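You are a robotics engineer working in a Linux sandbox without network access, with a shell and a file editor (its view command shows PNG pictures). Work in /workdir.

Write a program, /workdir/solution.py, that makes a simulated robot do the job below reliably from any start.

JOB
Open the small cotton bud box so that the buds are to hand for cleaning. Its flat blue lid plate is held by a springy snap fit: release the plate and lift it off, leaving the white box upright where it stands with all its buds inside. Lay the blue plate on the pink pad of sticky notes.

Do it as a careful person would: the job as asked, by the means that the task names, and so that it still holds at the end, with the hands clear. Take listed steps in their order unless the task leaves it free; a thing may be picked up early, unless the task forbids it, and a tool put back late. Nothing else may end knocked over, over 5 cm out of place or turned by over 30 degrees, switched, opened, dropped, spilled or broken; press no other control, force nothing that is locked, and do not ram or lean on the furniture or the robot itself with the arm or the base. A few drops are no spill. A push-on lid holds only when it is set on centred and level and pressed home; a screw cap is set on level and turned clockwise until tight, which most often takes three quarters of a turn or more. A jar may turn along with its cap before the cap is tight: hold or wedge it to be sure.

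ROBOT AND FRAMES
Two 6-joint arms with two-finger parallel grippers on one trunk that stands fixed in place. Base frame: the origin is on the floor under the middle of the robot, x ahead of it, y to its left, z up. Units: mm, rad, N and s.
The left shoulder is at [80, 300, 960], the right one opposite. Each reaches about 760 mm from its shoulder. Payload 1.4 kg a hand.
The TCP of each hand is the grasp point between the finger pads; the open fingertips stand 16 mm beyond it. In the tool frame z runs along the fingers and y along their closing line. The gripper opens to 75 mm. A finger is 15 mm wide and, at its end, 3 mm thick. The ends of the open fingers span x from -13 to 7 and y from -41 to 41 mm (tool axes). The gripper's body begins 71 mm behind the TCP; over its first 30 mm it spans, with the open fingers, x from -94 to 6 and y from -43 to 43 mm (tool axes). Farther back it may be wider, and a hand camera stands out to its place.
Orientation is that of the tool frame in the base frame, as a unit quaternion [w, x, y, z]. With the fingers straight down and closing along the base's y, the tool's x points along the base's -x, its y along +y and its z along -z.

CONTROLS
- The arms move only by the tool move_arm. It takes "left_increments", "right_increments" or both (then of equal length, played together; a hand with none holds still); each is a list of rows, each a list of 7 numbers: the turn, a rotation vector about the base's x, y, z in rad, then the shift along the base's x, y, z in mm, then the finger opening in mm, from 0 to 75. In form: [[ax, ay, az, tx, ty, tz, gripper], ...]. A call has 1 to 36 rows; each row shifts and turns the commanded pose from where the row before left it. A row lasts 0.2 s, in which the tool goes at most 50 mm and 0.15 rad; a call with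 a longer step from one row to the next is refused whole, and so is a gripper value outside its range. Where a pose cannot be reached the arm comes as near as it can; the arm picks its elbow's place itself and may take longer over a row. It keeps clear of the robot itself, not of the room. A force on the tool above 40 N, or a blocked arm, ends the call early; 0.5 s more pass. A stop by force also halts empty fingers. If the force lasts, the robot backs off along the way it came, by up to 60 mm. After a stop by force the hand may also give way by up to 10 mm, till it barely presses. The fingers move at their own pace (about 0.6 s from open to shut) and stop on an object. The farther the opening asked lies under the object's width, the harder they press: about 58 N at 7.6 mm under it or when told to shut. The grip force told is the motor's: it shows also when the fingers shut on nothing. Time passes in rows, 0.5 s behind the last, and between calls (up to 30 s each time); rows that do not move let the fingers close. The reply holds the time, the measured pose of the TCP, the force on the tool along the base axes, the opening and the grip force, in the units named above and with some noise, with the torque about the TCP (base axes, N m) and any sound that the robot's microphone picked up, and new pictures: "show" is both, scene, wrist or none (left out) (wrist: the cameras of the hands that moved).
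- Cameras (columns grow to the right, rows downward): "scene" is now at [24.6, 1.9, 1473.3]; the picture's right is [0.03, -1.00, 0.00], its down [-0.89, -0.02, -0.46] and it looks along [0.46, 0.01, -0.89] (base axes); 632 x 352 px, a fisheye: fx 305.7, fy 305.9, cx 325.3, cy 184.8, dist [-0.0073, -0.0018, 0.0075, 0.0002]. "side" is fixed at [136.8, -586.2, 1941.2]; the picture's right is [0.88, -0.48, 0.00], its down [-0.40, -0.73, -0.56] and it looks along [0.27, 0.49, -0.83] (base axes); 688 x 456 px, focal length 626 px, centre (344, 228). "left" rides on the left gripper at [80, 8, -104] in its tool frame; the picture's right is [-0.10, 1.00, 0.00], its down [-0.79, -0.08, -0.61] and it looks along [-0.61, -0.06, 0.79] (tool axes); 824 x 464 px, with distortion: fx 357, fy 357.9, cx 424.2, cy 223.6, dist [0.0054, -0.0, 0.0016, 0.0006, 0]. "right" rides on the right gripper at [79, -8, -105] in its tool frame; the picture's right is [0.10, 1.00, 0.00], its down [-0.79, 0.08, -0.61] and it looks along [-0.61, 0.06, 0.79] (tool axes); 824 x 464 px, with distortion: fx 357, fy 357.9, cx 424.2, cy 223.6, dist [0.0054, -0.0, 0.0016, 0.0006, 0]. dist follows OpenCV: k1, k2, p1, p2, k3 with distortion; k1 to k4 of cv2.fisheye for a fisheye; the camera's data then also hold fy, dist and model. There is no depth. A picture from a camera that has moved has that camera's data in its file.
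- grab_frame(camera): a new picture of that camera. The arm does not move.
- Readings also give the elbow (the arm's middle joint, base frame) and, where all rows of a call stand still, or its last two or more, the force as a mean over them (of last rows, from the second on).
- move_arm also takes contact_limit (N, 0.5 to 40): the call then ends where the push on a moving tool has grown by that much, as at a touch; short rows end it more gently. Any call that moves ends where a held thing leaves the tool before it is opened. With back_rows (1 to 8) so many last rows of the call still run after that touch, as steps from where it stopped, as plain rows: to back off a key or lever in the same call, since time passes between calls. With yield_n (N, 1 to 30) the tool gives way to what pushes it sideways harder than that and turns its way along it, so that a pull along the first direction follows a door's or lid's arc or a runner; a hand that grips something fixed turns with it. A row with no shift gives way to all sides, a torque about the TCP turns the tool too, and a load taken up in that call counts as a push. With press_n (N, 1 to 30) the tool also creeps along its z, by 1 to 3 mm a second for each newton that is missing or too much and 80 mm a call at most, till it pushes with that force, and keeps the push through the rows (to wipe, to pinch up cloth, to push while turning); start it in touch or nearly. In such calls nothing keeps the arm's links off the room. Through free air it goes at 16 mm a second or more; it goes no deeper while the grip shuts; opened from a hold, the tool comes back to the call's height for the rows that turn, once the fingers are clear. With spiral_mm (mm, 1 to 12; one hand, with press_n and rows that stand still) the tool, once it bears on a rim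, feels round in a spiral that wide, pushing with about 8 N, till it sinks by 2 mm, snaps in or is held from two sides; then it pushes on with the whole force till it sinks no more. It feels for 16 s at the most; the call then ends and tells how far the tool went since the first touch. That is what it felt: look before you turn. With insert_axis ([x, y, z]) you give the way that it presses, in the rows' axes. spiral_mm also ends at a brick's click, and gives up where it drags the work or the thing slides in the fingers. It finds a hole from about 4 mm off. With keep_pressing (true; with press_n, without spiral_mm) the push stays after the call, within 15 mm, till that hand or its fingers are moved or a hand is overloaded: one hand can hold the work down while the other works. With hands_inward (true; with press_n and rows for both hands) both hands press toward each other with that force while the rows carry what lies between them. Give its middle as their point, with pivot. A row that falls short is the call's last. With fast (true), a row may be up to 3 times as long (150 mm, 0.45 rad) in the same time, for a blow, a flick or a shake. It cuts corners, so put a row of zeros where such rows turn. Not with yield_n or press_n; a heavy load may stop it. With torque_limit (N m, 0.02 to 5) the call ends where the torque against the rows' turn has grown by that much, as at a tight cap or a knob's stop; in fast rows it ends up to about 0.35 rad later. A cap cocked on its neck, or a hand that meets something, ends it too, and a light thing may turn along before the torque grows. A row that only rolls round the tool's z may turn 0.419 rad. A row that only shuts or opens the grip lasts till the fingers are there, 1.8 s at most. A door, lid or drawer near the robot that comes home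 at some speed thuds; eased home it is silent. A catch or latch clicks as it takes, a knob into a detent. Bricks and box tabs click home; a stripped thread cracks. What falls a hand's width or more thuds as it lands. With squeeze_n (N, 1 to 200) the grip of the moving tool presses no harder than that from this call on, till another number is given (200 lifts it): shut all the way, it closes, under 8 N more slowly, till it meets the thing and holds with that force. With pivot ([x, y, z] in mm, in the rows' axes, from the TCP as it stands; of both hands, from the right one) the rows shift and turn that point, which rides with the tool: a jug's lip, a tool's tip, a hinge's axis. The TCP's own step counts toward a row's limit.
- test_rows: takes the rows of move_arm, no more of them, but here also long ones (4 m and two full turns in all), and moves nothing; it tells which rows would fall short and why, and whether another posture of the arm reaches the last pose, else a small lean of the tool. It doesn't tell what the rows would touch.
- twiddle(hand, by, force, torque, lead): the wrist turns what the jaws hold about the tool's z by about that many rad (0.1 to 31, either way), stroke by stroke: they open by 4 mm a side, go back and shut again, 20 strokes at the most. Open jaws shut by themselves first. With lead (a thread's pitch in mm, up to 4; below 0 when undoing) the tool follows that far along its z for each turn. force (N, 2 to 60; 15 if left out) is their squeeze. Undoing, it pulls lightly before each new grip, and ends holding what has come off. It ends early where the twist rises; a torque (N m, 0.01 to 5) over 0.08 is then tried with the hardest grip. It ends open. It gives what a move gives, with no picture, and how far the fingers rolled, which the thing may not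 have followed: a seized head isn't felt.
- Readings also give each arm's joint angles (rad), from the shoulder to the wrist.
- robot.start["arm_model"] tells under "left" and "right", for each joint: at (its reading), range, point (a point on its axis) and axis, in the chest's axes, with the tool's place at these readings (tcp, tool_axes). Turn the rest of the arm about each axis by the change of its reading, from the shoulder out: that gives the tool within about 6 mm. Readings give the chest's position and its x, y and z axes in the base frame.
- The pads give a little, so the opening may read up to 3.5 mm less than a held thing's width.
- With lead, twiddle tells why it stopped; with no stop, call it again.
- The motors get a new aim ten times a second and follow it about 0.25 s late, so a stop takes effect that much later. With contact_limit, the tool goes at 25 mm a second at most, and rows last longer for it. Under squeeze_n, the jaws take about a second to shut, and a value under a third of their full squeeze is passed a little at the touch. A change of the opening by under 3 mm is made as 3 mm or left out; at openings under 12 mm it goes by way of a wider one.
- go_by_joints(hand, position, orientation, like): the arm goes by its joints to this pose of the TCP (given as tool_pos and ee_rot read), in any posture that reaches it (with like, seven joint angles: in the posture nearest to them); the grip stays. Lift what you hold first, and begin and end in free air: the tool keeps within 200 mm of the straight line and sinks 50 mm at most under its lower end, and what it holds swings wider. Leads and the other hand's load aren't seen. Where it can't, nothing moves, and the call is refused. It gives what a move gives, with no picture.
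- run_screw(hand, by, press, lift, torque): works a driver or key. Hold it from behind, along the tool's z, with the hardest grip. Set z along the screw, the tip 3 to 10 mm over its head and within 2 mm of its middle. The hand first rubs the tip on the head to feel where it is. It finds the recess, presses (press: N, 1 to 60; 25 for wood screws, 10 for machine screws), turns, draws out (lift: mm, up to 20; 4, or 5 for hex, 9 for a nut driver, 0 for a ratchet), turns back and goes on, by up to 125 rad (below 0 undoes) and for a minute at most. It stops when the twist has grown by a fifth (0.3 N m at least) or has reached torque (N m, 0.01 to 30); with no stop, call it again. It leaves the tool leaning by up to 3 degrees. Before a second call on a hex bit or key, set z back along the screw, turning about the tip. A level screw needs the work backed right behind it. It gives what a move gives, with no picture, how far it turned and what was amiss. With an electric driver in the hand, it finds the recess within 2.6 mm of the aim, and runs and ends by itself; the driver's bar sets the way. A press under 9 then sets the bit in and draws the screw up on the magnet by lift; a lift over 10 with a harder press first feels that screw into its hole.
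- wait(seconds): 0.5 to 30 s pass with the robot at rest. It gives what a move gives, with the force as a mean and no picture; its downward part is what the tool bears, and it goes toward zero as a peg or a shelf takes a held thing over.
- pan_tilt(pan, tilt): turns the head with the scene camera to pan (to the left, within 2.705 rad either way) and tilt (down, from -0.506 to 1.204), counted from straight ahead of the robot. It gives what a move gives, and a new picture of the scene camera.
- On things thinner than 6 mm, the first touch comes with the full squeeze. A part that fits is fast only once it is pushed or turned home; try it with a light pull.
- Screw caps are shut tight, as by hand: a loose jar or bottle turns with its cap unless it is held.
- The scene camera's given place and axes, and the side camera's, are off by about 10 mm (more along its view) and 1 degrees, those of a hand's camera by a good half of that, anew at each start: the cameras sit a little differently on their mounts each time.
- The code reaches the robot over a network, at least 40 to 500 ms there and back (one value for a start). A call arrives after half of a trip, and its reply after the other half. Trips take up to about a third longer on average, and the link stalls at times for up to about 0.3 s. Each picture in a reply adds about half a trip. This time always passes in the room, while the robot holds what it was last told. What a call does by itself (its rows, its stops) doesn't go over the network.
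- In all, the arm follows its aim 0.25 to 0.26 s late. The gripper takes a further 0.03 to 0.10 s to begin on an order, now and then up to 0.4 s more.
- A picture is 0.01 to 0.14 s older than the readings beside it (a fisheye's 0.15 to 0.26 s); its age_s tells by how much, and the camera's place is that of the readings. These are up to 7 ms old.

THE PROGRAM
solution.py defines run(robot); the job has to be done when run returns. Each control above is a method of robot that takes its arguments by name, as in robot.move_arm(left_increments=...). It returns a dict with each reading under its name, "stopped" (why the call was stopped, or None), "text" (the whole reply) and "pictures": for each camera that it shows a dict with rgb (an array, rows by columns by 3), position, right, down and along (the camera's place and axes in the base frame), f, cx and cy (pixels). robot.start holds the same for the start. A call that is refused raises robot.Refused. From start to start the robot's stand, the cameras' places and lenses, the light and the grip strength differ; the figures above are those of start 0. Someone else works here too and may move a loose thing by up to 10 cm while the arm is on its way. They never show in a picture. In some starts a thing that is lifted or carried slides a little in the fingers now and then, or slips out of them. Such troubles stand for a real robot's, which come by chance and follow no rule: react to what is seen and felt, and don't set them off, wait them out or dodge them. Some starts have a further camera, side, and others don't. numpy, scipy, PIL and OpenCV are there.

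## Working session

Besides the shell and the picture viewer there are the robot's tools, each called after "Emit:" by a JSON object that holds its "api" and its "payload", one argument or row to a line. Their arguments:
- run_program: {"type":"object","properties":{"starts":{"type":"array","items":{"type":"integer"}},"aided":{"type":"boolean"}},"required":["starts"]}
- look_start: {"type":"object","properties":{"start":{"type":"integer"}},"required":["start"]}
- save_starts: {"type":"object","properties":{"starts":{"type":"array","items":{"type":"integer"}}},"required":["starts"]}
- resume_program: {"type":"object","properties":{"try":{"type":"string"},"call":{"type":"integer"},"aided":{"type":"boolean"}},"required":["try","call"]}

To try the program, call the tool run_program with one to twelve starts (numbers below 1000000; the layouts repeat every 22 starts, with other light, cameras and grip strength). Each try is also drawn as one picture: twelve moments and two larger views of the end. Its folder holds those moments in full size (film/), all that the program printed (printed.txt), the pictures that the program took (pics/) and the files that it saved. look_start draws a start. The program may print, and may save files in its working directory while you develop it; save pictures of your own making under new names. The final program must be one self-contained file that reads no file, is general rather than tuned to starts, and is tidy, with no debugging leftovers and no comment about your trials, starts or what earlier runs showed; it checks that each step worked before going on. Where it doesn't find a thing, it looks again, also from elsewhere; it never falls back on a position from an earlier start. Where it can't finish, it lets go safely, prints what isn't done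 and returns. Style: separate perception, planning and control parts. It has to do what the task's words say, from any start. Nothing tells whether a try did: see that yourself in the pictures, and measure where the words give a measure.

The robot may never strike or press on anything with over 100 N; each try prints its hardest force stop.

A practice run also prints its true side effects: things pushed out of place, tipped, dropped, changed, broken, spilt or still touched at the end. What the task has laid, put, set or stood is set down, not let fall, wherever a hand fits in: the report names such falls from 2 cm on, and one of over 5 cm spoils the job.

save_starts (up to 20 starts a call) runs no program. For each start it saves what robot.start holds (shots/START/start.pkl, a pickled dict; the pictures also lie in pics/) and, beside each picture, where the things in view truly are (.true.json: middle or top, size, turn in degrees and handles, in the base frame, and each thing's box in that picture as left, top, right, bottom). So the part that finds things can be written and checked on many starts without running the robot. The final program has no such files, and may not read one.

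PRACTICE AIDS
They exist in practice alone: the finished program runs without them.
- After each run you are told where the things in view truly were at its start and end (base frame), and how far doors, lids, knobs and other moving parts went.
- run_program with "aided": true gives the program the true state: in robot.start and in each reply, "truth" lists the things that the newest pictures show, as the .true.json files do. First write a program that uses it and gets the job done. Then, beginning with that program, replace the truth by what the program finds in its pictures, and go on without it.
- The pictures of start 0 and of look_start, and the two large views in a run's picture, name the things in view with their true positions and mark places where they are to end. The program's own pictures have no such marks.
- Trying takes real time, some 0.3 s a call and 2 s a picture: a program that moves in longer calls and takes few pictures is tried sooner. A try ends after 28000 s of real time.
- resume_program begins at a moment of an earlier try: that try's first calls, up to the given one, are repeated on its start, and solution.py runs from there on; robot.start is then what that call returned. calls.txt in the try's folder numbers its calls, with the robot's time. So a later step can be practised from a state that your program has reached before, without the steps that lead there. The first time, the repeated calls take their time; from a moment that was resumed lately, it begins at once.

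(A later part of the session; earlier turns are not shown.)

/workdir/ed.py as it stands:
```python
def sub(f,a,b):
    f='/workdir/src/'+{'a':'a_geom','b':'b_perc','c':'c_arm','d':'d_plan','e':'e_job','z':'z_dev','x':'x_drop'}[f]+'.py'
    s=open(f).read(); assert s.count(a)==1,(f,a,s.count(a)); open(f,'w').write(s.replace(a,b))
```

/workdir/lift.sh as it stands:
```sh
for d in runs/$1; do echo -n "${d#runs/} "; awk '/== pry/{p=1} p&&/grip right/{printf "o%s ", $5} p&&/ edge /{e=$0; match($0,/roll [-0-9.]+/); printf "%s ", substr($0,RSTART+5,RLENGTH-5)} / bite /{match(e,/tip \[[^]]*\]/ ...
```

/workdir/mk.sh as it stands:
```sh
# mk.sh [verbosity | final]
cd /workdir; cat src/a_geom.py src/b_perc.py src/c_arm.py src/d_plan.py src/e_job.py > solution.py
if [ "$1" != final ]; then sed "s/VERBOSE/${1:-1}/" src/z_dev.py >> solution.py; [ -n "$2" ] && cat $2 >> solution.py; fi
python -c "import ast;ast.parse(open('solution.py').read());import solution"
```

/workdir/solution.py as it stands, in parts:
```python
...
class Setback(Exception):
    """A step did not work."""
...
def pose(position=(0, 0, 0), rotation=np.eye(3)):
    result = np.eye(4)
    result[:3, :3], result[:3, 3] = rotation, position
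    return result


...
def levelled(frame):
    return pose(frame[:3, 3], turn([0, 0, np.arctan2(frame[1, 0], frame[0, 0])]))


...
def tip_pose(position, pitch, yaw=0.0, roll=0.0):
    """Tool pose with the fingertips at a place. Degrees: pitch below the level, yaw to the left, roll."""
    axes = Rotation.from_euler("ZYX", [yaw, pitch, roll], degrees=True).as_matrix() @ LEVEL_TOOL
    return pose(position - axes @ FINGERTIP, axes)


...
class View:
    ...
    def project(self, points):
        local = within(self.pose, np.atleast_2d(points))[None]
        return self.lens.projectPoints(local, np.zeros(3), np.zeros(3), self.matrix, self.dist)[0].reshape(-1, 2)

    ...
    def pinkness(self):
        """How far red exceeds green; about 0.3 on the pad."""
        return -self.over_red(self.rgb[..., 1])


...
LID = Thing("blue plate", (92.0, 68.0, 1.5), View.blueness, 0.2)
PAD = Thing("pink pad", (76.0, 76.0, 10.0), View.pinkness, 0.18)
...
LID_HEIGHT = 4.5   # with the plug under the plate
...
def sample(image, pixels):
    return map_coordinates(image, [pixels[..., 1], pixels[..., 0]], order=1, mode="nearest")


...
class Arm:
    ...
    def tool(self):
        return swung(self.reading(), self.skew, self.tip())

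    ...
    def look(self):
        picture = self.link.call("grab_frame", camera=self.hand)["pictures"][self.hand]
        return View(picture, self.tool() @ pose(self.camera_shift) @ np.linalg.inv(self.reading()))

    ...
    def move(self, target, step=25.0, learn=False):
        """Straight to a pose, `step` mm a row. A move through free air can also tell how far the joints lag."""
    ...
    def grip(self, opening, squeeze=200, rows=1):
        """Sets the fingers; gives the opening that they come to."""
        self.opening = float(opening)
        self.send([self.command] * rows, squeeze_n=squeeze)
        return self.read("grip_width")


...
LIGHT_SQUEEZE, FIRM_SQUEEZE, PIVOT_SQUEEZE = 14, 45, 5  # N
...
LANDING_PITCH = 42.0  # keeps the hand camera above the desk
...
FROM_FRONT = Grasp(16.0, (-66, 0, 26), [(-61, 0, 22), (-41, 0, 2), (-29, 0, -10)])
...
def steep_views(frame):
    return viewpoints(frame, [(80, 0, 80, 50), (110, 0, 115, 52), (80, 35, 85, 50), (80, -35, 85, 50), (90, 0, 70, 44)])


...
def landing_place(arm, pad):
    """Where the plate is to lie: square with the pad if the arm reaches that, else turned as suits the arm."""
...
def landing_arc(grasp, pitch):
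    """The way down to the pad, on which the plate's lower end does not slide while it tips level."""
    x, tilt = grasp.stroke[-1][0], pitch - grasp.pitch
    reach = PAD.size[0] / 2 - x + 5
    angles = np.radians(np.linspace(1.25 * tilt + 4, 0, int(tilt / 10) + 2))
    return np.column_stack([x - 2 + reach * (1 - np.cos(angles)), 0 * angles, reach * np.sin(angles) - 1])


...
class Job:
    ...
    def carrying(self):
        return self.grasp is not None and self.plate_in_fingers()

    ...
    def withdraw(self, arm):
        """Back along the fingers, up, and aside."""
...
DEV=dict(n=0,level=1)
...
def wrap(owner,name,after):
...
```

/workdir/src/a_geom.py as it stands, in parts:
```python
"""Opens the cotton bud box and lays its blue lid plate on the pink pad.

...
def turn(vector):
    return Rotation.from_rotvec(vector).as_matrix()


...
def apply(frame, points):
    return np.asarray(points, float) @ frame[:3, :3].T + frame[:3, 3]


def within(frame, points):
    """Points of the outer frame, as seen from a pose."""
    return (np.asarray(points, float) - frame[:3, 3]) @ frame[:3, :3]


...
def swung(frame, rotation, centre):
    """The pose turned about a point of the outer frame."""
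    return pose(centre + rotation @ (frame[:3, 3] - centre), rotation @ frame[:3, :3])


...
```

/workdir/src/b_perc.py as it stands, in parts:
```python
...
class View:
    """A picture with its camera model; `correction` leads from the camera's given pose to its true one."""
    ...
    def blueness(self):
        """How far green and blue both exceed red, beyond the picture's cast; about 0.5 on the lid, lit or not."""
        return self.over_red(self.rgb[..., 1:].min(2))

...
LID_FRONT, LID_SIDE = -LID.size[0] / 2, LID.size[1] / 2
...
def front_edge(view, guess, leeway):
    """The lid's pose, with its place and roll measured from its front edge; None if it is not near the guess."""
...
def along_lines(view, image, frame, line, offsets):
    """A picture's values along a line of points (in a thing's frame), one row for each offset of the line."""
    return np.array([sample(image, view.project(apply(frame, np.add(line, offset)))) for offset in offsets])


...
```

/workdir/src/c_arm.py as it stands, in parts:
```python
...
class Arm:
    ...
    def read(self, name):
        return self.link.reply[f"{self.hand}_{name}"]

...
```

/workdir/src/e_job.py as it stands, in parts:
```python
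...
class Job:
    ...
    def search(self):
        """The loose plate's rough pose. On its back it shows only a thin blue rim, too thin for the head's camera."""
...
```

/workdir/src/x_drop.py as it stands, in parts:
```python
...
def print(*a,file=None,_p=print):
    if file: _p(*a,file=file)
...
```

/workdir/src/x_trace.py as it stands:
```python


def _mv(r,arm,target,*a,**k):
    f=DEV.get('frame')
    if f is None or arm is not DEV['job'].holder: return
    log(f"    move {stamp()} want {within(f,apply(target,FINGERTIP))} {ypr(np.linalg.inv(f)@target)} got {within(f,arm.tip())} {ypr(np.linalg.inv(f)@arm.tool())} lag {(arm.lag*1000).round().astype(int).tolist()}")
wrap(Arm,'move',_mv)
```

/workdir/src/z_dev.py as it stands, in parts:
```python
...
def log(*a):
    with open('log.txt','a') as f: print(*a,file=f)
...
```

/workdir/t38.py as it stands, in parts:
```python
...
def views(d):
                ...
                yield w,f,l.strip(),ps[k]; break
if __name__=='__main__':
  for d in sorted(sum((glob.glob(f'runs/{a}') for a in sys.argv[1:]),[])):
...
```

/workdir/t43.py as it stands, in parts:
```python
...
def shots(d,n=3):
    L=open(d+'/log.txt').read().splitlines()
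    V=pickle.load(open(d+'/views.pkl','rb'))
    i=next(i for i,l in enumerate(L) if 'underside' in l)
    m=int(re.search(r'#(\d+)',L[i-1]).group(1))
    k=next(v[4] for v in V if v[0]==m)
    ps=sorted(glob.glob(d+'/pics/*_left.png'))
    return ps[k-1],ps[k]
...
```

```bash
cd /workdir && sed -n 1,30p t42.py; cat > t44.py <<'EOF'
import re,glob,pickle,sys,json
import numpy as np, cv2
from PIL import Image
import importlib.util
src=''.join(open('src/'+f).read() for f in 'a_geom.py b_perc.py c_arm.py d_plan.py e_job.py'.split())
exec(src)
np.set_printoptions(precision=1,suppress=True,linewidth=170)
def load(path,P):
    j=json.load(open(path.replace('.png','.json')))
    pic=dict(j); pic['rgb']=np.array(Image.open(path).convert('RGB'))
    for a,b in (('f','focal_px'),):
        if a not in pic: pic[a]=j.get('fx',j.get(b))
    v=View(pic); v.pose=P; v.eye=P[:3,3]; return v
def cases(d):
    L=open(d+'/log.txt').read().splitlines()
    V=pickle.load(open(d+'/views.pkl','rb'))
    ps=sorted(glob.glob(d+'/pics/*_left.png'))[1:]
    out=[]
    for i,l in enumerate(L):
        if 'underside True' in l:
            e=next(x for x in L[i::-1] if ' edge #' in x)
            m=int(re.search(r'#(\d+)',e).group(1))
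            k=next(n for n,v in enumerate(V) if v[0]==m)
            if k+1<len(V) and V[k+1][1]=='pink pad':
                rel=np.linalg.inv(V[k][3])@V[k][2]
                out.append([(ps[V[k][4]-1],V[k][3],V[k][2])]+[(ps[v[4]-1],v[3],v[3]@rel) for v in V[k+1:k+3] if v[1]=='pink pad'])
    return out
if __name__=='__main__':
    print(open(glob.glob('runs/055_start61/pics/087_left.json')[0]).read()[:600])
    for c in cases('runs/055_start61'): print([x[0] for x in c])
EOF
python t44.py
```

```text
from t38 import *
def side(w,f,s,xs):
    R=np.log(w.rgb[...,0]+12)
    prof=np.array([np.median(S.sample(R,w.project(S.apply(f,[(x,s*y,-1.5) for x in xs])))) for y in np.arange(30,38.1,0.5)])
    return prof
for d in sorted(sum((glob.glob(f'runs/{a}') for a in sys.argv[1:]),[])):
    try:
        for w,f,l,p in views(d):
            o=[]
            for xs in (range(-30,-19),range(-26,-13),range(-20,-5)):
                r=[]
                for s in (-1,1):
                    pr=side(w,f,s,xs); r.append(np.abs(pr[4:]-pr[:-4]).max())
                o.append(np.array(r))
            print(d[5:],*o)
    except (OSError,StopIteration): pass
{"position": [304.1, 20.2, 938.2], "right": [0.0361, 0.997, 0.0681], "down": [0.1498, -0.0727, 0.986], "along": [0.9881, -0.0254, -0.1521], "f": 357.0, "cx": 424.2, "cy": 223.6, "fy": 357.9, "dist": [0.0054, -0.0, 0.0016, 0.0006, 0], "model": "radial", "age_s": 0.1}
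['runs/055_start61/pics/076_left.png', 'runs/055_start61/pics/087_left.png', 'runs/055_start61/pics/089_left.png']
```

```bash
cd /workdir && cat > t45.py <<'EOF'
from t44 import *
def tipped(lid,deg):
    return swung(lid,turn(np.radians(deg)*lid[:3,1]),apply(lid,(LID_FRONT,0,0)))
def scores(view,lid,angles):
    red=np.log(view.rgb[...,0]+12); blue=view.blueness()
    out=[]
    for a in angles:
        f=tipped(lid,a); s=0; b=0
        for side in (-1,1):
            edge=[(x,side*LID_SIDE,-1.0) for x in range(-20,44,2)]
            inner,outer=along_lines(view,blue,f,edge,[(0,-side*1.0,0),(0,side*2.0,0)])
            b+=np.mean(inner-outer)
            inner,outer=along_lines(view,red,f,edge,[(0,-side*1.0,0),(0,side*1.5,0)])
            s+=np.mean(np.abs(inner-outer))
        out.append((b/2,s/2))
    return np.array(out)
if __name__=='__main__':
    A=np.arange(-10,71,2)
    for d in sorted(sum((glob.glob('runs/'+a) for a in sys.argv[1:]),[])):
        for c in cases(d):
            row=[]
            for path,P,lid in c:
                v=load(path,P); f=front_edge(v,lid,20)
                if f is None: row.append('   none   '); continue
                s=scores(v,f,A)
                row.append(f"{within(lid,apply(f,(LID_FRONT,0,0)))-(LID_FRONT,0,0)} b{A[s[:,0].argmax()]}({s[:,0].max():.2f}) r{A[s[:,1].argmax()]}({s[:,1].max():.2f})")
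            print(d[5:],' | '.join(row))
EOF
python t45.py '055*' '054*'
```

```text
054_start15 [ 0.7 -0.   0.8] b-2(0.05) r-2(0.51) | [-0.  -0.2  0.5] b-2(0.12) r-2(0.48) | [-0.2 -0.2  0.4] b-2(0.09) r-4(0.50)
054_start46 [-1.2 -0.7  0.5] b-4(0.04) r-4(0.32) | [-1.1 -0.8  0.4] b-2(0.03) r-4(0.31) | [-1.5 -0.8  0.4] b-2(0.03) r-8(0.25)
054_start47 [ 0.4 -0.4  0.2] b-2(0.08) r-2(0.63) | [ 0.7 -0.7  0.4] b-2(0.09) r-4(0.60) | [ 0.3 -0.7  0.2] b-2(0.13) r-4(0.56)
054_start52 [ 3.3 -1.6 -1. ] b-4(0.05) r-2(0.32) | [ 2.9 -1.8 -1.1] b-2(0.05) r-2(0.29) | [ 2.8 -1.8 -1.1] b-2(0.01) r-8(0.27)
054_start53 [ 2.3 -1.4  0.6] b-2(0.08) r-2(0.50) | [ 2.1 -1.5  0.7] b0(0.07) r-4(0.46) | [ 2.  -1.6  0.6] b-2(0.13) r-6(0.44)
054_start56 [2.3 0.  4. ] b0(0.10) r0(0.62) | [2.2 0.1 4. ] b2(0.19) r2(0.50) | [2.2 0.1 4. ] b2(0.15) r0(0.48)
054_start57 [ 0.4 -2.4 -0.8] b0(0.11) r0(0.56) | [-0.2 -2.4 -1.1] b-2(0.12) r-2(0.42) | [-0.1 -2.5 -1. ] b0(0.11) r-2(0.38)
055_start55 [ 0.  -1.   0.4] b-2(0.06) r-2(0.49) | [-0.  -1.1  0.4] b-2(0.06) r-2(0.40) | [-0.2 -1.1  0.3] b-2(0.08) r-4(0.38)
055_start58 [ 1.5 -0.8  1.2] b-2(0.12) r-2(0.66) | [ 1.2 -1.3  1.1] b0(0.09) r-6(0.41) | [ 1.8 -1.4  1.3] b-2(0.10) r-6(0.44)
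055_start59 [2.5 1.  1.9] b0(0.16) r0(0.73) | [2.4 0.9 1.9] b0(0.13) r-2(0.50) | [2.  0.9 1.8] b0(0.19) r-2(0.53)
055_start60 [ 1.2 -0.5  0.2] b2(0.11) r2(0.71) | [ 0.4 -0.8 -0. ] b2(0.10) r2(0.46) | [ 0.2 -0.6 -0.1] b0(0.16) r-4(0.52)
055_start61 [ 0.6 -1.1  0.4] b-4(0.04) r-4(0.35) | [ 4.1 -1.4  1.8] b22(0.45) r22(0.74) | [ 4.2 -1.3  1.9] b22(0.44) r22(0.63)
055_start62 [ 1.2 -0.9 -2.1] b-2(0.09) r-2(0.67) | [ 0.9 -1.1 -2.6] b-4(0.09) r-4(0.60) | [ 0.4 -1.  -2.4] b-2(0.12) r-6(0.41)
055_start63 [ 1.1 -0.2  0.7] b-2(0.08) r-2(0.47) | [ 0.1 -0.3  0.5] b0(0.03) r-2(0.40) | [ 0.  -0.4  0.4] b-2(0.04) r-2(0.38)
055_start64 [ 2.5 -1.4  0.6] b-2(0.04) r-4(0.42) | [ 2.1 -1.4  0.3] b-2(0.04) r-8(0.35) | [ 2.  -1.3  0.4] b-2(0.06) r-4(0.36)
055_start65 [-0.5  0.4  0.3] b2(0.07) r0(0.45) | [-0.6  0.3  0.4] b0(0.02) r-2(0.32) | [-0.4  0.3  0.4] b2(0.08) r-2(0.46)
055_start66 [0.9 0.3 0.4] b-2(0.09) r-2(0.56) | [0.2 0.1 0.1] b-2(0.10) r-6(0.40) | [0.2 0.1 0.1] b-2(0.12) r-6(0.42)
055_start67 [ 3.1 -1.9  0.6] b-2(0.03) r-2(0.32) | [ 3.1 -2.2 -0. ] b0(0.03) r-2(0.58) | [ 2.5 -2.2  0.4] b0(0.03) r-2(0.35)
055_start68 [ 1.1 -0.9  1. ] b0(0.10) r0(0.62) | [ 0.4 -1.1  1.6] b10(0.34) r10(0.72) | [ 1.  -1.1  1.9] b10(0.33) r6(0.59)
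```

```bash
cd /workdir && grep -c underside runs/05[03]*/log.txt 2>/dev/null | head -30; python t45.py '053*' '047*' '046*' 2>&1 | cut -c1-200
```

```text
runs/053_start46/log.txt:1
runs/053_start47/log.txt:1
runs/053_start48/log.txt:1
runs/053_start49/log.txt:1
runs/053_start50/log.txt:1
runs/053_start51/log.txt:1
runs/053_start52/log.txt:1
runs/053_start53/log.txt:1
runs/053_start54/log.txt:1
runs/053_start55/log.txt:1
runs/053_start56/log.txt:1
runs/053_start57/log.txt:1
046_start22 [ 1.9 -0.4  0.4] b0(0.04) r0(0.42) | [ 1.3 -0.5  0.2] b0(0.14) r0(0.32) | [ 1.  -0.5  0.1] b0(0.09) r-2(0.41)
046_start23 [-2.3 -2.4 -1.5] b8(0.01) r30(0.09) | [-3.4 -2.3 -1.9] b-2(0.03) r-4(0.30) | [-3.4 -2.3 -1.9] b-2(0.09) r-4(0.32)
046_start24 [0.1 0.6 0.7] b0(0.06) r0(0.39) | [-0.5  0.5  0.4] b0(0.06) r0(0.46) | [-0.4  0.4  0.4] b0(0.05) r-4(0.39)
046_start25 [ 0.9 -0.3  0.3] b-4(0.03) r-2(0.41) | [ 0.5 -0.4  0.2] b-4(0.08) r-2(0.50) | [ 0.6 -0.5  0.2] b-2(0.03) r-4(0.40)
046_start26 [-0.2  0.5  0.2] b-4(0.00) r-6(0.11) | [-0.9  0.3 -0.2] b0(0.06) r-2(0.35) | [-1.3  0.3 -0.3] b0(0.05) r-2(0.40)
046_start27 [-0.5 -0.9 -2.5] b-2(0.09) r-2(0.65) | [-1.2 -0.8 -2.6] b0(0.07) r-2(0.35) | [-1.2 -0.8 -2.6] b0(0.13) r-2(0.42)
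046_start28 [ 1.9 -2.7 -0.8] b0(0.04) r-4(0.43) | [ 1.6 -2.8 -0.9] b0(0.08) r-4(0.35) | [ 1.7 -2.7 -0.9] b0(0.05) r-6(0.44)
046_start29 [-1.3  1.3  0. ] b0(0.06) r0(0.57) | [-1.3  1.3  0. ] b0(0.17) r-4(0.47) | [-1.4  1.3  0. ] b0(0.14) r-4(0.46)
046_start30 [ 0.1 -1.   0.3] b-2(0.05) r0(0.36) | [-0.1 -1.3  0.3] b0(0.09) r-2(0.51) | [ 0.1 -1.4  0.3] b0(0.10) r-2(0.43)
046_start31 [ 1.1 -0.8  0.3] b-2(0.05) r-4(0.30) | [ 0.3 -1.   0.1] b18(0.00) r-4(0.30) | [ 0.4 -1.   0.1] b2(0.02) r-4(0.43)
046_start32 [ 0.5 -1.2 -0.8] b-2(0.04) r-4(0.51) | [-0.6 -1.2 -1.2] b0(0.08) r-4(0.39) | [-0.8 -1.2 -1.3] b0(0.07) r-6(0.52)
046_start33 [ 0.5 -0.4  0.3] b0(0.05) r0(0.53) | [-0.2 -0.6 -0. ] b0(0.11) r-6(0.41) | [-0.2 -0.6 -0. ] b0(0.14) r-4(0.41)
047_start22 [ 1.3 -1.2 -1.7] b-4(0.04) r0(0.36) |    none    |    none   
047_start23 [ 0.6 -3.3 -1. ] b-2(0.04) r-2(0.41) |    none    |    none   
047_start24 [ 0.6 -1.1  0. ] b0(0.08) r0(0.58) | [ 0.5 -1.3 -0. ] b0(0.07) r0(0.49) | [-0.  -1.2 -0.2] b0(0.11) r-2(0.44)
047_start26 [-0.3  1.3  0.7] b2(0.03) r2(0.42) | [-0.3  1.2  0.7] b2(0.10) r-2(0.51) | [-0.9  1.3  0.4] b2(0.06) r-2(0.53)
047_start27 [-0.  -0.7 -0.1] b-2(0.06) r-2(0.52) |    none    |    none   
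053_start46 [-0.3 -1.3 -0.6] b36(0.01) r-2(0.21) | [ 0.  -1.8 -0.5] b2(0.08) r-2(0.38) | [-0.2 -1.8 -0.5] b0(0.05) r-4(0.28)
053_start47 [ 2.4 -2.4 -0. ] b-2(0.02) r-2(0.35) | [ 2.3 -2.7 -0. ] b-2(0.07) r-4(0.54) | [ 2.1 -2.7 -0.1] b-2(0.06) r-4(0.43)
053_start48 [-1.  -0.1 -0.2] b-2(0.07) r-2(0.56) | [-1.4 -0.3 -0.6] b0(0.02) r-4(0.39) | [-0.8 -0.3 -0.2] b0(0.08) r-6(0.46)
053_start49 [-0.5 -0.3  0. ] b2(0.04) r2(0.39) | [-1.4 -0.6 -0.3] b2(0.09) r-2(0.43) | [-1.3 -0.6 -0.2] b2(0.08) r-2(0.40)
053_start50 [ 1.3 -1.8  0.8] b-2(0.06) r-2(0.48) | [ 0.9 -2.   0.6] b2(0.10) r-2(0.43) | [ 0.8 -2.   0.6] b0(0.05) r-6(0.45)
053_start51 [1.1 0.1 0.9] b4(0.04) r4(0.53) | [ 1.2 -0.2  1.1] b4(0.19) r2(0.58) | [ 0.7 -0.2  0.9] b4(0.11) r2(0.57)
053_start52 [ 3.  -1.5  0.4] b-2(0.05) r-2(0.50) | [ 1.8 -1.5  0. ] b-2(0.08) r-2(0.37) | [ 2.3 -1.7  0.3] b0(0.05) r-2(0.37)
053_start53 [ 2.  -2.5  2.3] b2(0.05) r-2(0.52) | [ 1.6 -2.7  2.1] b-2(0.07) r-2(0.47) | [ 1.4 -2.8  2. ] b4(0.06) r-6(0.47)
053_start54 [-0.1  0.   0.5] b-2(0.02) r-2(0.27) | [-0.2 -0.2  0.5] b0(0.16) r-4(0.51) | [-0.4 -0.1  0.4] b0(0.17) r-4(0.51)
053_start55 [-0.5 -1.4 -0.5] b2(0.05) r-2(0.34) | [-1.2 -1.5 -0.7] b2(0.09) r-2(0.42) | [-0.8 -1.5 -0.6] b2(0.07) r-2(0.38)
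053_start56 [-1.   0.4 -0.4] b-4(0.01) r-2(0.11) | [-0.9  0.3 -0.3] b32(0.03) r62(0.10) | [-1.2  0.2 -0.1] b0(0.01) r36(0.10)
053_start57 [ 2.9 -2.5 -0.1] b2(0.04) r-4(0.30) | [ 3.3 -2.5  0. ] b4(0.07) r-4(0.37) | [ 3.3 -2.5 -0. ] b4(0.02) r-4(0.40)
```

```bash
cd /workdir && mkdir -p old/src_055 && cp src/*.py old/src_055/ && sh mk.sh final && cp solution.py old/final_055.py && cat src/x_move.py && cat > e1.py <<'EOF'
from ed import sub
sub('b','''def pad_shows(view, lid):
    """Whether the pad is seen right under the front edge of a lid at this pose."""
    edge = [(LID_FRONT, y, 0) for y in range(-24, 25, 2)]
    pink = along_lines(view, view.pinkness(), lid, edge, [(0, 0, -depth) for depth in range(2, 22)]) > PAD.level
    return np.sum(pink.mean(1) > 0.8) >= 3
''','''def droop(view, guess):
    """Degrees by which a carried plate has tipped down in the fingers, told by the blue rim of its underside."""
    lid = front_edge(view, guess, 22)
    if lid is None:
        return 0
    blue = np.clip(view.blueness(), 0, None)

    def rim(angle):
        tipped = swung(lid, turn(np.radians(angle) * lid[:3, 1]), apply(lid, (LID_FRONT, 0, 0)))
        edges = np.array([(x, side * LID_SIDE, -1) for x in range(-20, 44, 2) for side in (-1, 1)])
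        outward = np.sign(edges) * (0, 1, 0)
        on, beside = along_lines(view, blue, tipped, edges, [-outward, 2 * outward])
        return np.mean(on - beside)

    best = max(range(0, 66, 2), key=rim)
    return best if rim(best) > LID.level else 0


def pad_shows(view, place):
    """Whether the pad is seen at a place. Its near half is looked at, which a carried plate does not hide."""
    line = [(0, y, 0) for y in range(-20, 21, 2)]
    return np.mean(along_lines(view, view.pinkness(), place, line, [(-22, 0, 0), (-12, 0, 0)]) > PAD.level) > 0.8
''')
sub('d','''LANDING_PITCH = 42.0  # keeps the hand camera above the desk
''','''LANDING_PITCH = 42.0  # keeps the hand camera above the desk
LANDING_LOOKOUT = (-55, 0, 80)  # even a plate that hangs straight down clears the pad
''')
sub('d','''def search_views(''','''def side_views(frame, side):
    """Like viewpoints, but looking past the thing, so that a carried plate does not hide it."""
    places = [(80, 90, 80, 50), (110, 95, 115, 52), (80, -90, 80, 50), (90, 85, 70, 44)]
    return [levelled(frame) @ tip_pose((-back, aside * side, up), pitch) for back, aside, up, pitch in places]


def search_views(''')
sub('d','''def landing_arc(grasp, pitch):
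    """The way down to the pad, on which the plate's lower end does not slide while it tips level."""
    x, tilt = grasp.stroke[-1][0], pitch - grasp.pitch
    reach = PAD.size[0] / 2 - x + 5
    angles = np.radians(np.linspace(1.25 * tilt + 4, 0, int(tilt / 10) + 2))
''','''def landing_arc(grasp, tilt):
    """The way down from where a tilted plate meets the pad; its lower end does not slide while it tips level."""
    x = grasp.stroke[-1][0]
    reach = PAD.size[0] / 2 - x + 5
    angles = np.radians(np.linspace(tilt, 0, round(tilt / 12) + 1))
''')
sub('e','''            views = steep_views(landing_place(self.holder, pad))
''','''            views = side_views(landing_place(self.holder, pad), self.holder.side)
''')
sub('e','''        holder = self.holder
        pitch = max(self.grasp.pitch, LANDING_PITCH)
        arc = landing_arc(self.grasp, pitch)
        holder.move(place @ tip_pose(arc[0] + (0, 0, 25), pitch), 12, learn=True)
        if not self.carrying():
            raise Setback("the plate slipped out of the fingers")
        if on_pad and not pad_shows(holder.look(), place @ pose((0, 0, LID_HEIGHT))):
            raise Setback("the pad is no longer under the plate")
        holder.move(place @ tip_pose(arc[0], pitch), 5)
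        holder.grip(self.NARROWEST, PIVOT_SQUEEZE)
        for point in arc[1:]:
''','''        holder, grasp = self.holder, self.grasp
        pitch = max(grasp.pitch, LANDING_PITCH)
        holder.move(place @ tip_pose(LANDING_LOOKOUT, pitch), 12, learn=True)
        view = holder.look()
        if not self.carrying():
            raise Setback("the plate slipped out of the fingers")
        if on_pad and not pad_shows(view, place):
            raise Setback("the pad is no longer under the plate")
        as_taken = holder.tool() @ np.linalg.inv(tip_pose(grasp.stroke[-1], grasp.pitch))
        arc = landing_arc(grasp, pitch - grasp.pitch + droop(view, as_taken))
        holder.move(place @ tip_pose(arc[0] + (0, 0, 11), pitch), 6, learn=True)
        holder.grip(self.NARROWEST, PIVOT_SQUEEZE)
        for point in arc:
''')
sub('z','''    log('  padfront',r,' '.join('%.2f'%np.median(sample(view.pinkness(),view.project(apply(lid,[(-46,y,-d) for y in range(-24,25,3)])))) for d in range(2,22,2)))
wrap(None,'pad_shows',_pad)''','''    DEV['place']=lid
    log('  padfront',r,' '.join('%.2f'%np.mean(sample(view.pinkness(),view.project(apply(lid,[(x,y,0) for y in range(-20,21,2)])))>PAD.level) for x in range(-50,50,6)))
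wrap(None,'pad_shows',_pad)
def _droop(r,view,g):
    log('  droop',r); DEV['frame']=DEV.get('place',DEV['frame'])
wrap(None,'droop',_droop)''')
EOF
python e1.py
cat > src/x_droop.py <<'EOF'

_tfb=Job.take_from_box
def _take(self,lid):
    _tfb(self,lid)
    if DEV.get('pushed'): return
    DEV['pushed']=True
    h,p=self.holder,self.prier
    D=[25,40,55][int(abs(self.link.robot.start['left_tool_pos'][0])*10)%3]
    held=h.tool()@np.linalg.inv(tip_pose(FROM_FRONT.stroke[-1],FROM_FRONT.pitch))
    f=levelled(held)
    h.grip(self.NARROWEST,8)
    for x,y,z in ((25,-90,50),(25,-5,35),(25-D/3,-5,-D),(25-D/3,-5,30),(25,-100,60)):
        p.move(f@tip_pose((x,y,z),45,60),6 if y==-5 else 20)
    h.grip(self.NARROWEST,FIRM_SQUEEZE)
    self.withdraw(p)
    log('== pushed',D)
Job.take_from_box=_take
EOF
cat src/x_trace.py src/x_droop.py > /tmp/x.py; sh mk.sh 1 /tmp/x.py; sed -i 's/^exec(src)/exec(src)/' t44.py; cat > t46.py <<'EOF'
from t44 import *
for d in sorted(sum((glob.glob('runs/'+a) for a in sys.argv[1:]),[])):
    for c in cases(d):
        print(d[5:],[droop(load(p,P),lid) for p,P,lid in c],end='; ')
EOF
python t46.py '055*' '054*' '053*' '046*'
```

```text
# ======== moved-thing test (development only): the right hand pushes things while the job is not looking
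import random
def true_of(job,name):
    for cam in (['side'] if DEV['side'] else [])+['scene']:
        r=job.link.robot.grab_frame(camera=cam); DEV['n']+=1; tr=r.get('truth') or []
        if isinstance(tr,dict): tr=tr.get('things',[])
        for t in tr:
            if t['name']==name: return t
def push_pad(job,rnd):
    a=job.prier; a.grip(0); pad=job.inspect(a,PAD,job.pad,steep_views(pose(job.pad[:3,3])),(5,5,10),45); pad=job.inspect(a,PAD,pad,steep_views(pose(pad[:3,3])),(2,2,3),10)
    s=rnd.choice((1,-1)); dx=rnd.uniform(-16,0); d=rnd.uniform(55,85); c=pad[:3,3]
    at=lambda y,z: tip_pose(c+(dx,y,z),52,20)
    if not a.can_reach(at(55,30)): s=1
    a.move(at(-s*52,30),12); a.move(at(-s*52,-9),6); a.move(at(-s*40+s*d,-9),8); a.move(at(-s*46+s*d,30),8); job.withdraw(a)
    log('MOVED pad',truth(job.link))
_fp=Job.find_pad; _lay=Job.lay
def find_pad(job):
    rnd=DEV.setdefault('rnd',random.Random(int(job.link.reply['time_s']*100)))
    if not DEV.get('moved'):
        DEV['moved']=True
        if rnd.random()<0.5:
            job.withdraw(job.holder); push_pad(job,rnd)
        else:
            _fp(job); v=job.holder.tool(); job.withdraw(job.holder); push_pad(job,rnd); job.holder.move(v); log('MOVED late'); return
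    _fp(job)
Job.find_pad=find_pad
046_start22 [0, 0, 0]; 046_start23 [0, 0, 0]; 046_start24 [0, 0, 0]; 046_start25 [0, 0, 0]; 046_start26 [0, 0, 0]; 046_start27 [0, 0, 0]; 046_start28 [0, 0, 0]; 046_start29 [0, 0, 0]; 046_start30 [0, 0, 0]; 046_start31 [0, 0, 0]; 046_start32 [0, 0, 0]; 046_start33 [0, 0, 0]; 053_start46 [0, 0, 0]; 053_start47 [0, 0, 0]; 053_start48 [0, 0, 0]; 053_start49 [0, 0, 0]; 053_start50 [0, 0, 0]; 053_start51 [0, 0, 0]; 053_start52 [0, 0, 0]; 053_start53 [0, 0, 0]; 053_start54 [0, 0, 0]; 053_start55 [0, 0, 0]; 053_start56 [0, 0, 0]; 053_start57 [0, 0, 0]; 054_start15 [0, 0, 0]; 054_start46 [0, 0, 0]; 054_start47 [0, 0, 0]; 054_start52 [0, 0, 0]; 054_start53 [0, 0, 0]; 054_start56 [0, 0, 0]; 054_start57 [0, 0, 0]; 055_start55 [0, 0, 0]; 055_start58 [0, 0, 0]; 055_start59 [0, 0, 0]; 055_start60 [0, 0, 0]; 055_start61 [0, 22, 22]; 055_start62 [0, 0, 0]; 055_start63 [0, 0, 0]; 055_start64 [0, 0, 0]; 055_start65 [0, 0, 0]; 055_start66 [0, 0, 0]; 055_start67 [0, 0, 0]; 055_start68 [0, 10, 10]; 
```

Emit:
{"api": "run_program", "payload": {
  "starts": [58,60,62,63,64,65]
}}

```text
start 58: the program ran to its end; ended at 122 s after 94 calls; force stops 0; side effects: none; picture: runs/056_start58/film.png
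truly, at the start (base frame, mm): cotton bud box middle [730.0, 20.0, 921.0], turned 0.0 degrees; black USB plug middle [593.0, 193.0, 804.0], turned -59.0 degrees; black USB lead middle [618.0, 361.0, 802.0]; inspection lamp switch middle [580.0, 540.0, 822.0], turned to 0.0 degrees (shut 0.0, open 14.0); white USB lead middle [574.0, 555.0, 809.0]; second white USB plug middle [694.0, 439.0, 804.0], turned -23.0 degrees; sticky notes middle [580.0, 20.0, 805.0], turned 0.0 degrees; inspection lamp middle [650.0, 573.0, 955.0], turned 20.0 degrees; dark grey laptop middle [614.0, 230.0, 521.0], turned -90.0 degrees; toner tub lid middle [730.0, 20.0, 907.0], turned 0.0 degrees; cotton bud box lid middle [730.0, 20.0, 932.0], turned 0.0 degrees; beige toner tub middle [730.0, 20.0, 853.0], turned 0.0 degrees; second black USB plug middle [836.0, 284.0, 804.0], turned -42.0 degrees; black laptop lid middle [618.0, 192.0, 510.0], turned to -0.0 degrees (shut 0.0, open 135.0)
truly, at the end (base frame, mm): cotton bud box middle [732.0, 24.0, 921.0], turned 1.0 degrees; black USB plug middle [593.0, 193.0, 804.0], turned -59.0 degrees; black USB lead middle [618.0, 361.0, 802.0]; toner tub lid middle [730.0, 20.0, 907.0], turned 0.0 degrees; cotton bud box lid middle [578.0, 16.0, 812.0], turned 1.0 degrees; sticky notes middle [584.0, 19.0, 805.0], turned -1.0 degrees; beige toner tub middle [730.0, 20.0, 853.0], turned 0.0 degrees; second white USB plug middle [694.0, 439.0, 804.0], turned -23.0 degrees; second black USB plug middle [836.0, 284.0, 804.0], turned -42.0 degrees; inspection lamp middle [650.0, 573.0, 955.0], turned 20.0 degrees; inspection lamp switch middle [580.0, 540.0, 822.0], turned to 0.0 degrees (shut 0.0, open 14.0); pen pot middle [910.0, 200.0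, 849.0], turned 0.0 degrees; white USB lead middle [574.0, 555.0, 809.0]
truly, parts that move: inspection lamp switch turns from 0 (shut) to 14 (open) degrees: 0 at the start, 0 to 0 on the way, 0 at the end; black laptop lid turns from 0 (shut) to 135 (open) degrees: -0 at the start, -0 to -0 on the way, -0 at the end
Setback: the right hand cannot reach [ 609.  -79. 1058.].
Done: the box is open and its plate lies on the pad.

start 60: the program ran to its end; ended at 132 s after 94 calls; force stops 0; side effects: none; picture: runs/056_start60/film.png
truly, at the start (base frame, mm): cotton bud box middle [680.0, 20.0, 921.0], turned 0.0 degrees; black USB plug middle [543.0, 193.0, 804.0], turned -59.0 degrees; black USB lead middle [568.0, 361.0, 802.0]; inspection lamp switch middle [530.0, 540.0, 822.0], turned to 0.0 degrees (shut 0.0, open 14.0); second white USB plug middle [644.0, 439.0, 804.0], turned -23.0 degrees; white USB lead middle [524.0, 555.0, 809.0]; sticky notes middle [530.0, 20.0, 805.0], turned 0.0 degrees; inspection lamp middle [600.0, 573.0, 955.0], turned 20.0 degrees; second black USB plug middle [786.0, 284.0, 804.0], turned -42.0 degrees; toner tub lid middle [680.0, 20.0, 907.0], turned 0.0 degrees; cotton bud box lid middle [680.0, 20.0, 932.0], turned 0.0 degrees; beige toner tub middle [680.0, 20.0, 853.0], turned 0.0 degrees; dark grey laptop middle [564.0, 230.0, 521.0], turned -90.0 degrees; black laptop lid middle [568.0, 192.0, 510.0], turned to -0.0 degrees (shut 0.0, open 135.0); black laptop middle [568.0, 192.0, 497.0], turned -91.0 degrees
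truly, at the end (base frame, mm): cotton bud box middle [681.0, 22.0, 921.0], turned 3.0 degrees; black USB plug middle [543.0, 193.0, 804.0], turned -59.0 degrees; toner tub lid middle [680.0, 20.0, 907.0], turned 0.0 degrees; black USB lead middle [568.0, 361.0, 802.0]; cotton bud box lid middle [536.0, 21.0, 812.0], turned -1.0 degrees; beige toner tub middle [680.0, 20.0, 853.0], turned 0.0 degrees; sticky notes middle [530.0, 20.0, 805.0], turned 0.0 degrees; second white USB plug middle [644.0, 439.0, 804.0], turned -23.0 degrees; second black USB plug middle [786.0, 284.0, 804.0], turned -42.0 degrees; inspection lamp middle [600.0, 573.0, 955.0], turned 20.0 degrees; pen pot middle [860.0, 200.0, 849.0], turned 0.0 degrees; white USB lead middle [524.0, 555.0, 809.0]
truly, parts that move: inspection lamp switch turns from 0 (shut) to 14 (open) degrees: 0 at the start, 0 to 0 on the way, 0 at the end; black laptop lid turns from 0 (shut) to 135 (open) degrees: -0 at the start, -0 to -0 on the way, -0 at the end
Setback: the right hand cannot reach [ 578.   14. 1032.].
Done: the box is open and its plate lies on the pad.

start 62: the program ran to its end; ended at 121 s after 91 calls; force stops 0; side effects: none; picture: runs/056_start62/film.png
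truly, at the start (base frame, mm): cotton bud box middle [680.0, 20.0, 921.0], turned 0.0 degrees; black USB lead middle [568.0, 361.0, 802.0]; black USB plug middle [543.0, 193.0, 804.0], turned -59.0 degrees; inspection lamp switch middle [530.0, 540.0, 822.0], turned to 0.0 degrees (shut 0.0, open 14.0); white USB lead middle [524.0, 555.0, 809.0]; second white USB plug middle [644.0, 439.0, 804.0], turned -23.0 degrees; inspection lamp middle [600.0, 573.0, 955.0], turned 20.0 degrees; sticky notes middle [530.0, 20.0, 805.0], turned 0.0 degrees; second black USB plug middle [786.0, 284.0, 804.0], turned -42.0 degrees; toner tub lid middle [680.0, 20.0, 907.0], turned 0.0 degrees; cotton bud box lid middle [680.0, 20.0, 932.0], turned 0.0 degrees; beige toner tub middle [680.0, 20.0, 853.0], turned 0.0 degrees; dark grey laptop middle [564.0, 230.0, 521.0], turned -90.0 degrees; black laptop lid middle [568.0, 192.0, 510.0], turned to -0.0 degrees (shut 0.0, open 135.0); black laptop middle [568.0, 192.0, 497.0], turned -91.0 degrees
truly, at the end (base frame, mm): cotton bud box middle [683.0, 24.0, 921.0], turned 4.0 degrees; black USB plug middle [543.0, 193.0, 804.0], turned -59.0 degrees; toner tub lid middle [679.0, 20.0, 907.0], turned 0.0 degrees; black USB lead middle [568.0, 361.0, 802.0]; cotton bud box lid middle [541.0, 23.0, 812.0], turned 1.0 degrees; beige toner tub middle [679.0, 20.0, 853.0], turned 0.0 degrees; sticky notes middle [530.0, 20.0, 805.0], turned 0.0 degrees; second white USB plug middle [644.0, 439.0, 804.0], turned -23.0 degrees; second black USB plug middle [786.0, 284.0, 804.0], turned -42.0 degrees; pen pot middle [860.0, 200.0, 849.0], turned 0.0 degrees; inspection lamp middle [600.0, 573.0, 955.0], turned 20.0 degrees; white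 USB lead middle [524.0, 555.0, 809.0]
truly, parts that move: inspection lamp switch turns from 0 (shut) to 14 (open) degrees: 0 at the start, 0 to 0 on the way, 0 at the end; black laptop lid turns from 0 (shut) to 135 (open) degrees: -0 at the start, -0 to -0 on the way, -0 at the end; dark grey laptop lid turns from 0 (shut) to 135 (open) degrees: 92 at the start, 92 to 92 on the way, 92 at the end
Setback: the right hand cannot reach [ 575.  -71. 1054.].
Done: the box is open and its plate lies on the pad.

start 63: the program ran to its end; ended at 129 s after 87 calls; force stops 0; side effects: none; picture: runs/056_start63/film.png
truly, at the start (base frame, mm): cotton bud box middle [680.0, 20.0, 921.0], turned 0.0 degrees; black USB plug middle [543.0, 193.0, 804.0], turned -59.0 degrees; black USB lead middle [568.0, 361.0, 802.0]; inspection lamp switch middle [530.0, 540.0, 822.0], turned to 0.0 degrees (shut 0.0, open 14.0); white USB lead middle [524.0, 555.0, 809.0]; second white USB plug middle [644.0, 439.0, 804.0], turned -23.0 degrees; sticky notes middle [530.0, 20.0, 805.0], turned 0.0 degrees; inspection lamp middle [600.0, 573.0, 955.0], turned 20.0 degrees; second black USB plug middle [786.0, 284.0, 804.0], turned -42.0 degrees; toner tub lid middle [680.0, 20.0, 907.0], turned 0.0 degrees; cotton bud box lid middle [680.0, 20.0, 932.0], turned 0.0 degrees; beige toner tub middle [680.0, 20.0, 853.0], turned 0.0 degrees; dark grey laptop middle [564.0, 230.0, 521.0], turned -90.0 degrees; black laptop lid middle [568.0, 192.0, 510.0], turned to -0.0 degrees (shut 0.0, open 135.0); black laptop middle [568.0, 192.0, 497.0], turned -91.0 degrees
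truly, at the end (base frame, mm): cotton bud box middle [680.0, 24.0, 921.0], turned 0.0 degrees; black USB plug middle [543.0, 193.0, 804.0], turned -59.0 degrees; toner tub lid middle [680.0, 20.0, 907.0], turned 0.0 degrees; black USB lead middle [568.0, 361.0, 802.0]; cotton bud box lid middle [537.0, 22.0, 812.0], turned 0.0 degrees; beige toner tub middle [680.0, 20.0, 853.0], turned 0.0 degrees; sticky notes middle [530.0, 20.0, 805.0], turned 0.0 degrees; second white USB plug middle [644.0, 439.0, 804.0], turned -23.0 degrees; second black USB plug middle [786.0, 284.0, 804.0], turned -42.0 degrees; inspection lamp middle [600.0, 573.0, 955.0], turned 20.0 degrees; pen pot middle [860.0, 200.0, 849.0], turned 0.0 degrees; white USB lead middle [524.0, 555.0, 809.0]
truly, parts that move: inspection lamp switch turns from 0 (shut) to 14 (open) degrees: 0 at the start, 0 to 0 on the way, 0 at the end; black laptop lid turns from 0 (shut) to 135 (open) degrees: -0 at the start, -0 to -0 on the way, -0 at the end
Setback: the right hand cannot reach [ 580.  -75. 1044.].
Done: the box is open and its plate lies on the pad.

start 64: the program ran to its end; ended at 138 s after 93 calls; force stops 0; side effects: none; picture: runs/056_start64/film.png
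truly, at the start (base frame, mm): cotton bud box middle [680.0, 20.0, 921.0], turned 0.0 degrees; black USB plug middle [543.0, 193.0, 804.0], turned -59.0 degrees; black USB lead middle [568.0, 361.0, 802.0]; inspection lamp switch middle [530.0, 540.0, 822.0], turned to 0.0 degrees (shut 0.0, open 14.0); second white USB plug middle [644.0, 439.0, 804.0], turned -23.0 degrees; white USB lead middle [524.0, 555.0, 809.0]; sticky notes middle [530.0, 20.0, 805.0], turned 0.0 degrees; inspection lamp middle [600.0, 573.0, 955.0], turned 20.0 degrees; second black USB plug middle [786.0, 284.0, 804.0], turned -42.0 degrees; toner tub lid middle [680.0, 20.0, 907.0], turned 0.0 degrees; cotton bud box lid middle [680.0, 20.0, 932.0], turned 0.0 degrees; beige toner tub middle [680.0, 20.0, 853.0], turned 0.0 degrees; dark grey laptop middle [564.0, 230.0, 521.0], turned -90.0 degrees; black laptop lid middle [568.0, 192.0, 510.0], turned to -0.0 degrees (shut 0.0, open 135.0); black laptop middle [568.0, 192.0, 497.0], turned -91.0 degrees
truly, at the end (base frame, mm): cotton bud box middle [681.0, 22.0, 921.0], turned 0.0 degrees; black USB plug middle [543.0, 193.0, 804.0], turned -59.0 degrees; toner tub lid middle [680.0, 20.0, 907.0], turned 0.0 degrees; black USB lead middle [568.0, 361.0, 802.0]; beige toner tub middle [680.0, 20.0, 853.0], turned 0.0 degrees; cotton bud box lid middle [532.0, 17.0, 812.0], turned 1.0 degrees; sticky notes middle [534.0, 20.0, 805.0], turned -2.0 degrees; second white USB plug middle [644.0, 439.0, 804.0], turned -23.0 degrees; second black USB plug middle [786.0, 284.0, 804.0], turned -42.0 degrees; inspection lamp middle [600.0, 573.0, 955.0], turned 20.0 degrees; pen pot middle [860.0, 200.0, 849.0], turned 0.0 degrees;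 white USB lead middle [524.0, 555.0, 809.0]
truly, parts that move: inspection lamp switch turns from 0 (shut) to 14 (open) degrees: 0 at the start, 0 to 0 on the way, 0 at the end; black laptop lid turns from 0 (shut) to 135 (open) degrees: -0 at the start, -0 to -0 on the way, -0 at the end
Setback: the right hand cannot reach [ 580.   12. 1024.].
Done: the box is open and its plate lies on the pad.

start 65: the program ran to its end; ended at 159 s after 104 calls; force stops 0; side effects: none; picture: runs/056_start65/film.png
truly, at the start (base frame, mm): cotton bud box middle [680.0, 20.0, 921.0], turned 0.0 degrees; black USB plug middle [543.0, 193.0, 804.0], turned -59.0 degrees; black USB lead middle [568.0, 361.0, 802.0]; inspection lamp switch middle [530.0, 540.0, 822.0], turned to 0.0 degrees (shut 0.0, open 14.0); second white USB plug middle [644.0, 439.0, 804.0], turned -23.0 degrees; white USB lead middle [524.0, 555.0, 809.0]; sticky notes middle [530.0, 20.0, 805.0], turned 0.0 degrees; inspection lamp middle [600.0, 573.0, 955.0], turned 20.0 degrees; second black USB plug middle [786.0, 284.0, 804.0], turned -42.0 degrees; toner tub lid middle [680.0, 20.0, 907.0], turned 0.0 degrees; cotton bud box lid middle [680.0, 20.0, 932.0], turned 0.0 degrees; beige toner tub middle [680.0, 20.0, 853.0], turned 0.0 degrees; dark grey laptop middle [564.0, 230.0, 521.0], turned -90.0 degrees; black laptop lid middle [568.0, 192.0, 510.0], turned to -0.0 degrees (shut 0.0, open 135.0); black laptop middle [568.0, 192.0, 497.0], turned -91.0 degrees
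truly, at the end (base frame, mm): cotton bud box middle [681.0, 21.0, 921.0], turned 0.0 degrees; black USB plug middle [543.0, 193.0, 804.0], turned -59.0 degrees; toner tub lid middle [679.0, 21.0, 907.0], turned 0.0 degrees; black USB lead middle [568.0, 361.0, 802.0]; cotton bud box lid middle [532.0, 23.0, 812.0], turned 1.0 degrees; beige toner tub middle [679.0, 21.0, 853.0], turned 0.0 degrees; sticky notes middle [534.0, 21.0, 805.0], turned -2.0 degrees; second white USB plug middle [644.0, 439.0, 804.0], turned -23.0 degrees; second black USB plug middle [786.0, 284.0, 804.0], turned -42.0 degrees; inspection lamp middle [600.0, 573.0, 955.0], turned 20.0 degrees; pen pot middle [860.0, 200.0, 849.0], turned 0.0 degrees; white USB lead middle [524.0, 555.0, 809.0]
truly, parts that move: inspection lamp switch turns from 0 (shut) to 14 (open) degrees: 0 at the start, 0 to 0 on the way, 0 at the end; black laptop lid turns from 0 (shut) to 135 (open) degrees: -0 at the start, -0 to -0 on the way, -0 at the end
Setback: the right hand cannot reach [ 574.  -72. 1053.].
Done: the box is open and its plate lies on the pad.
```

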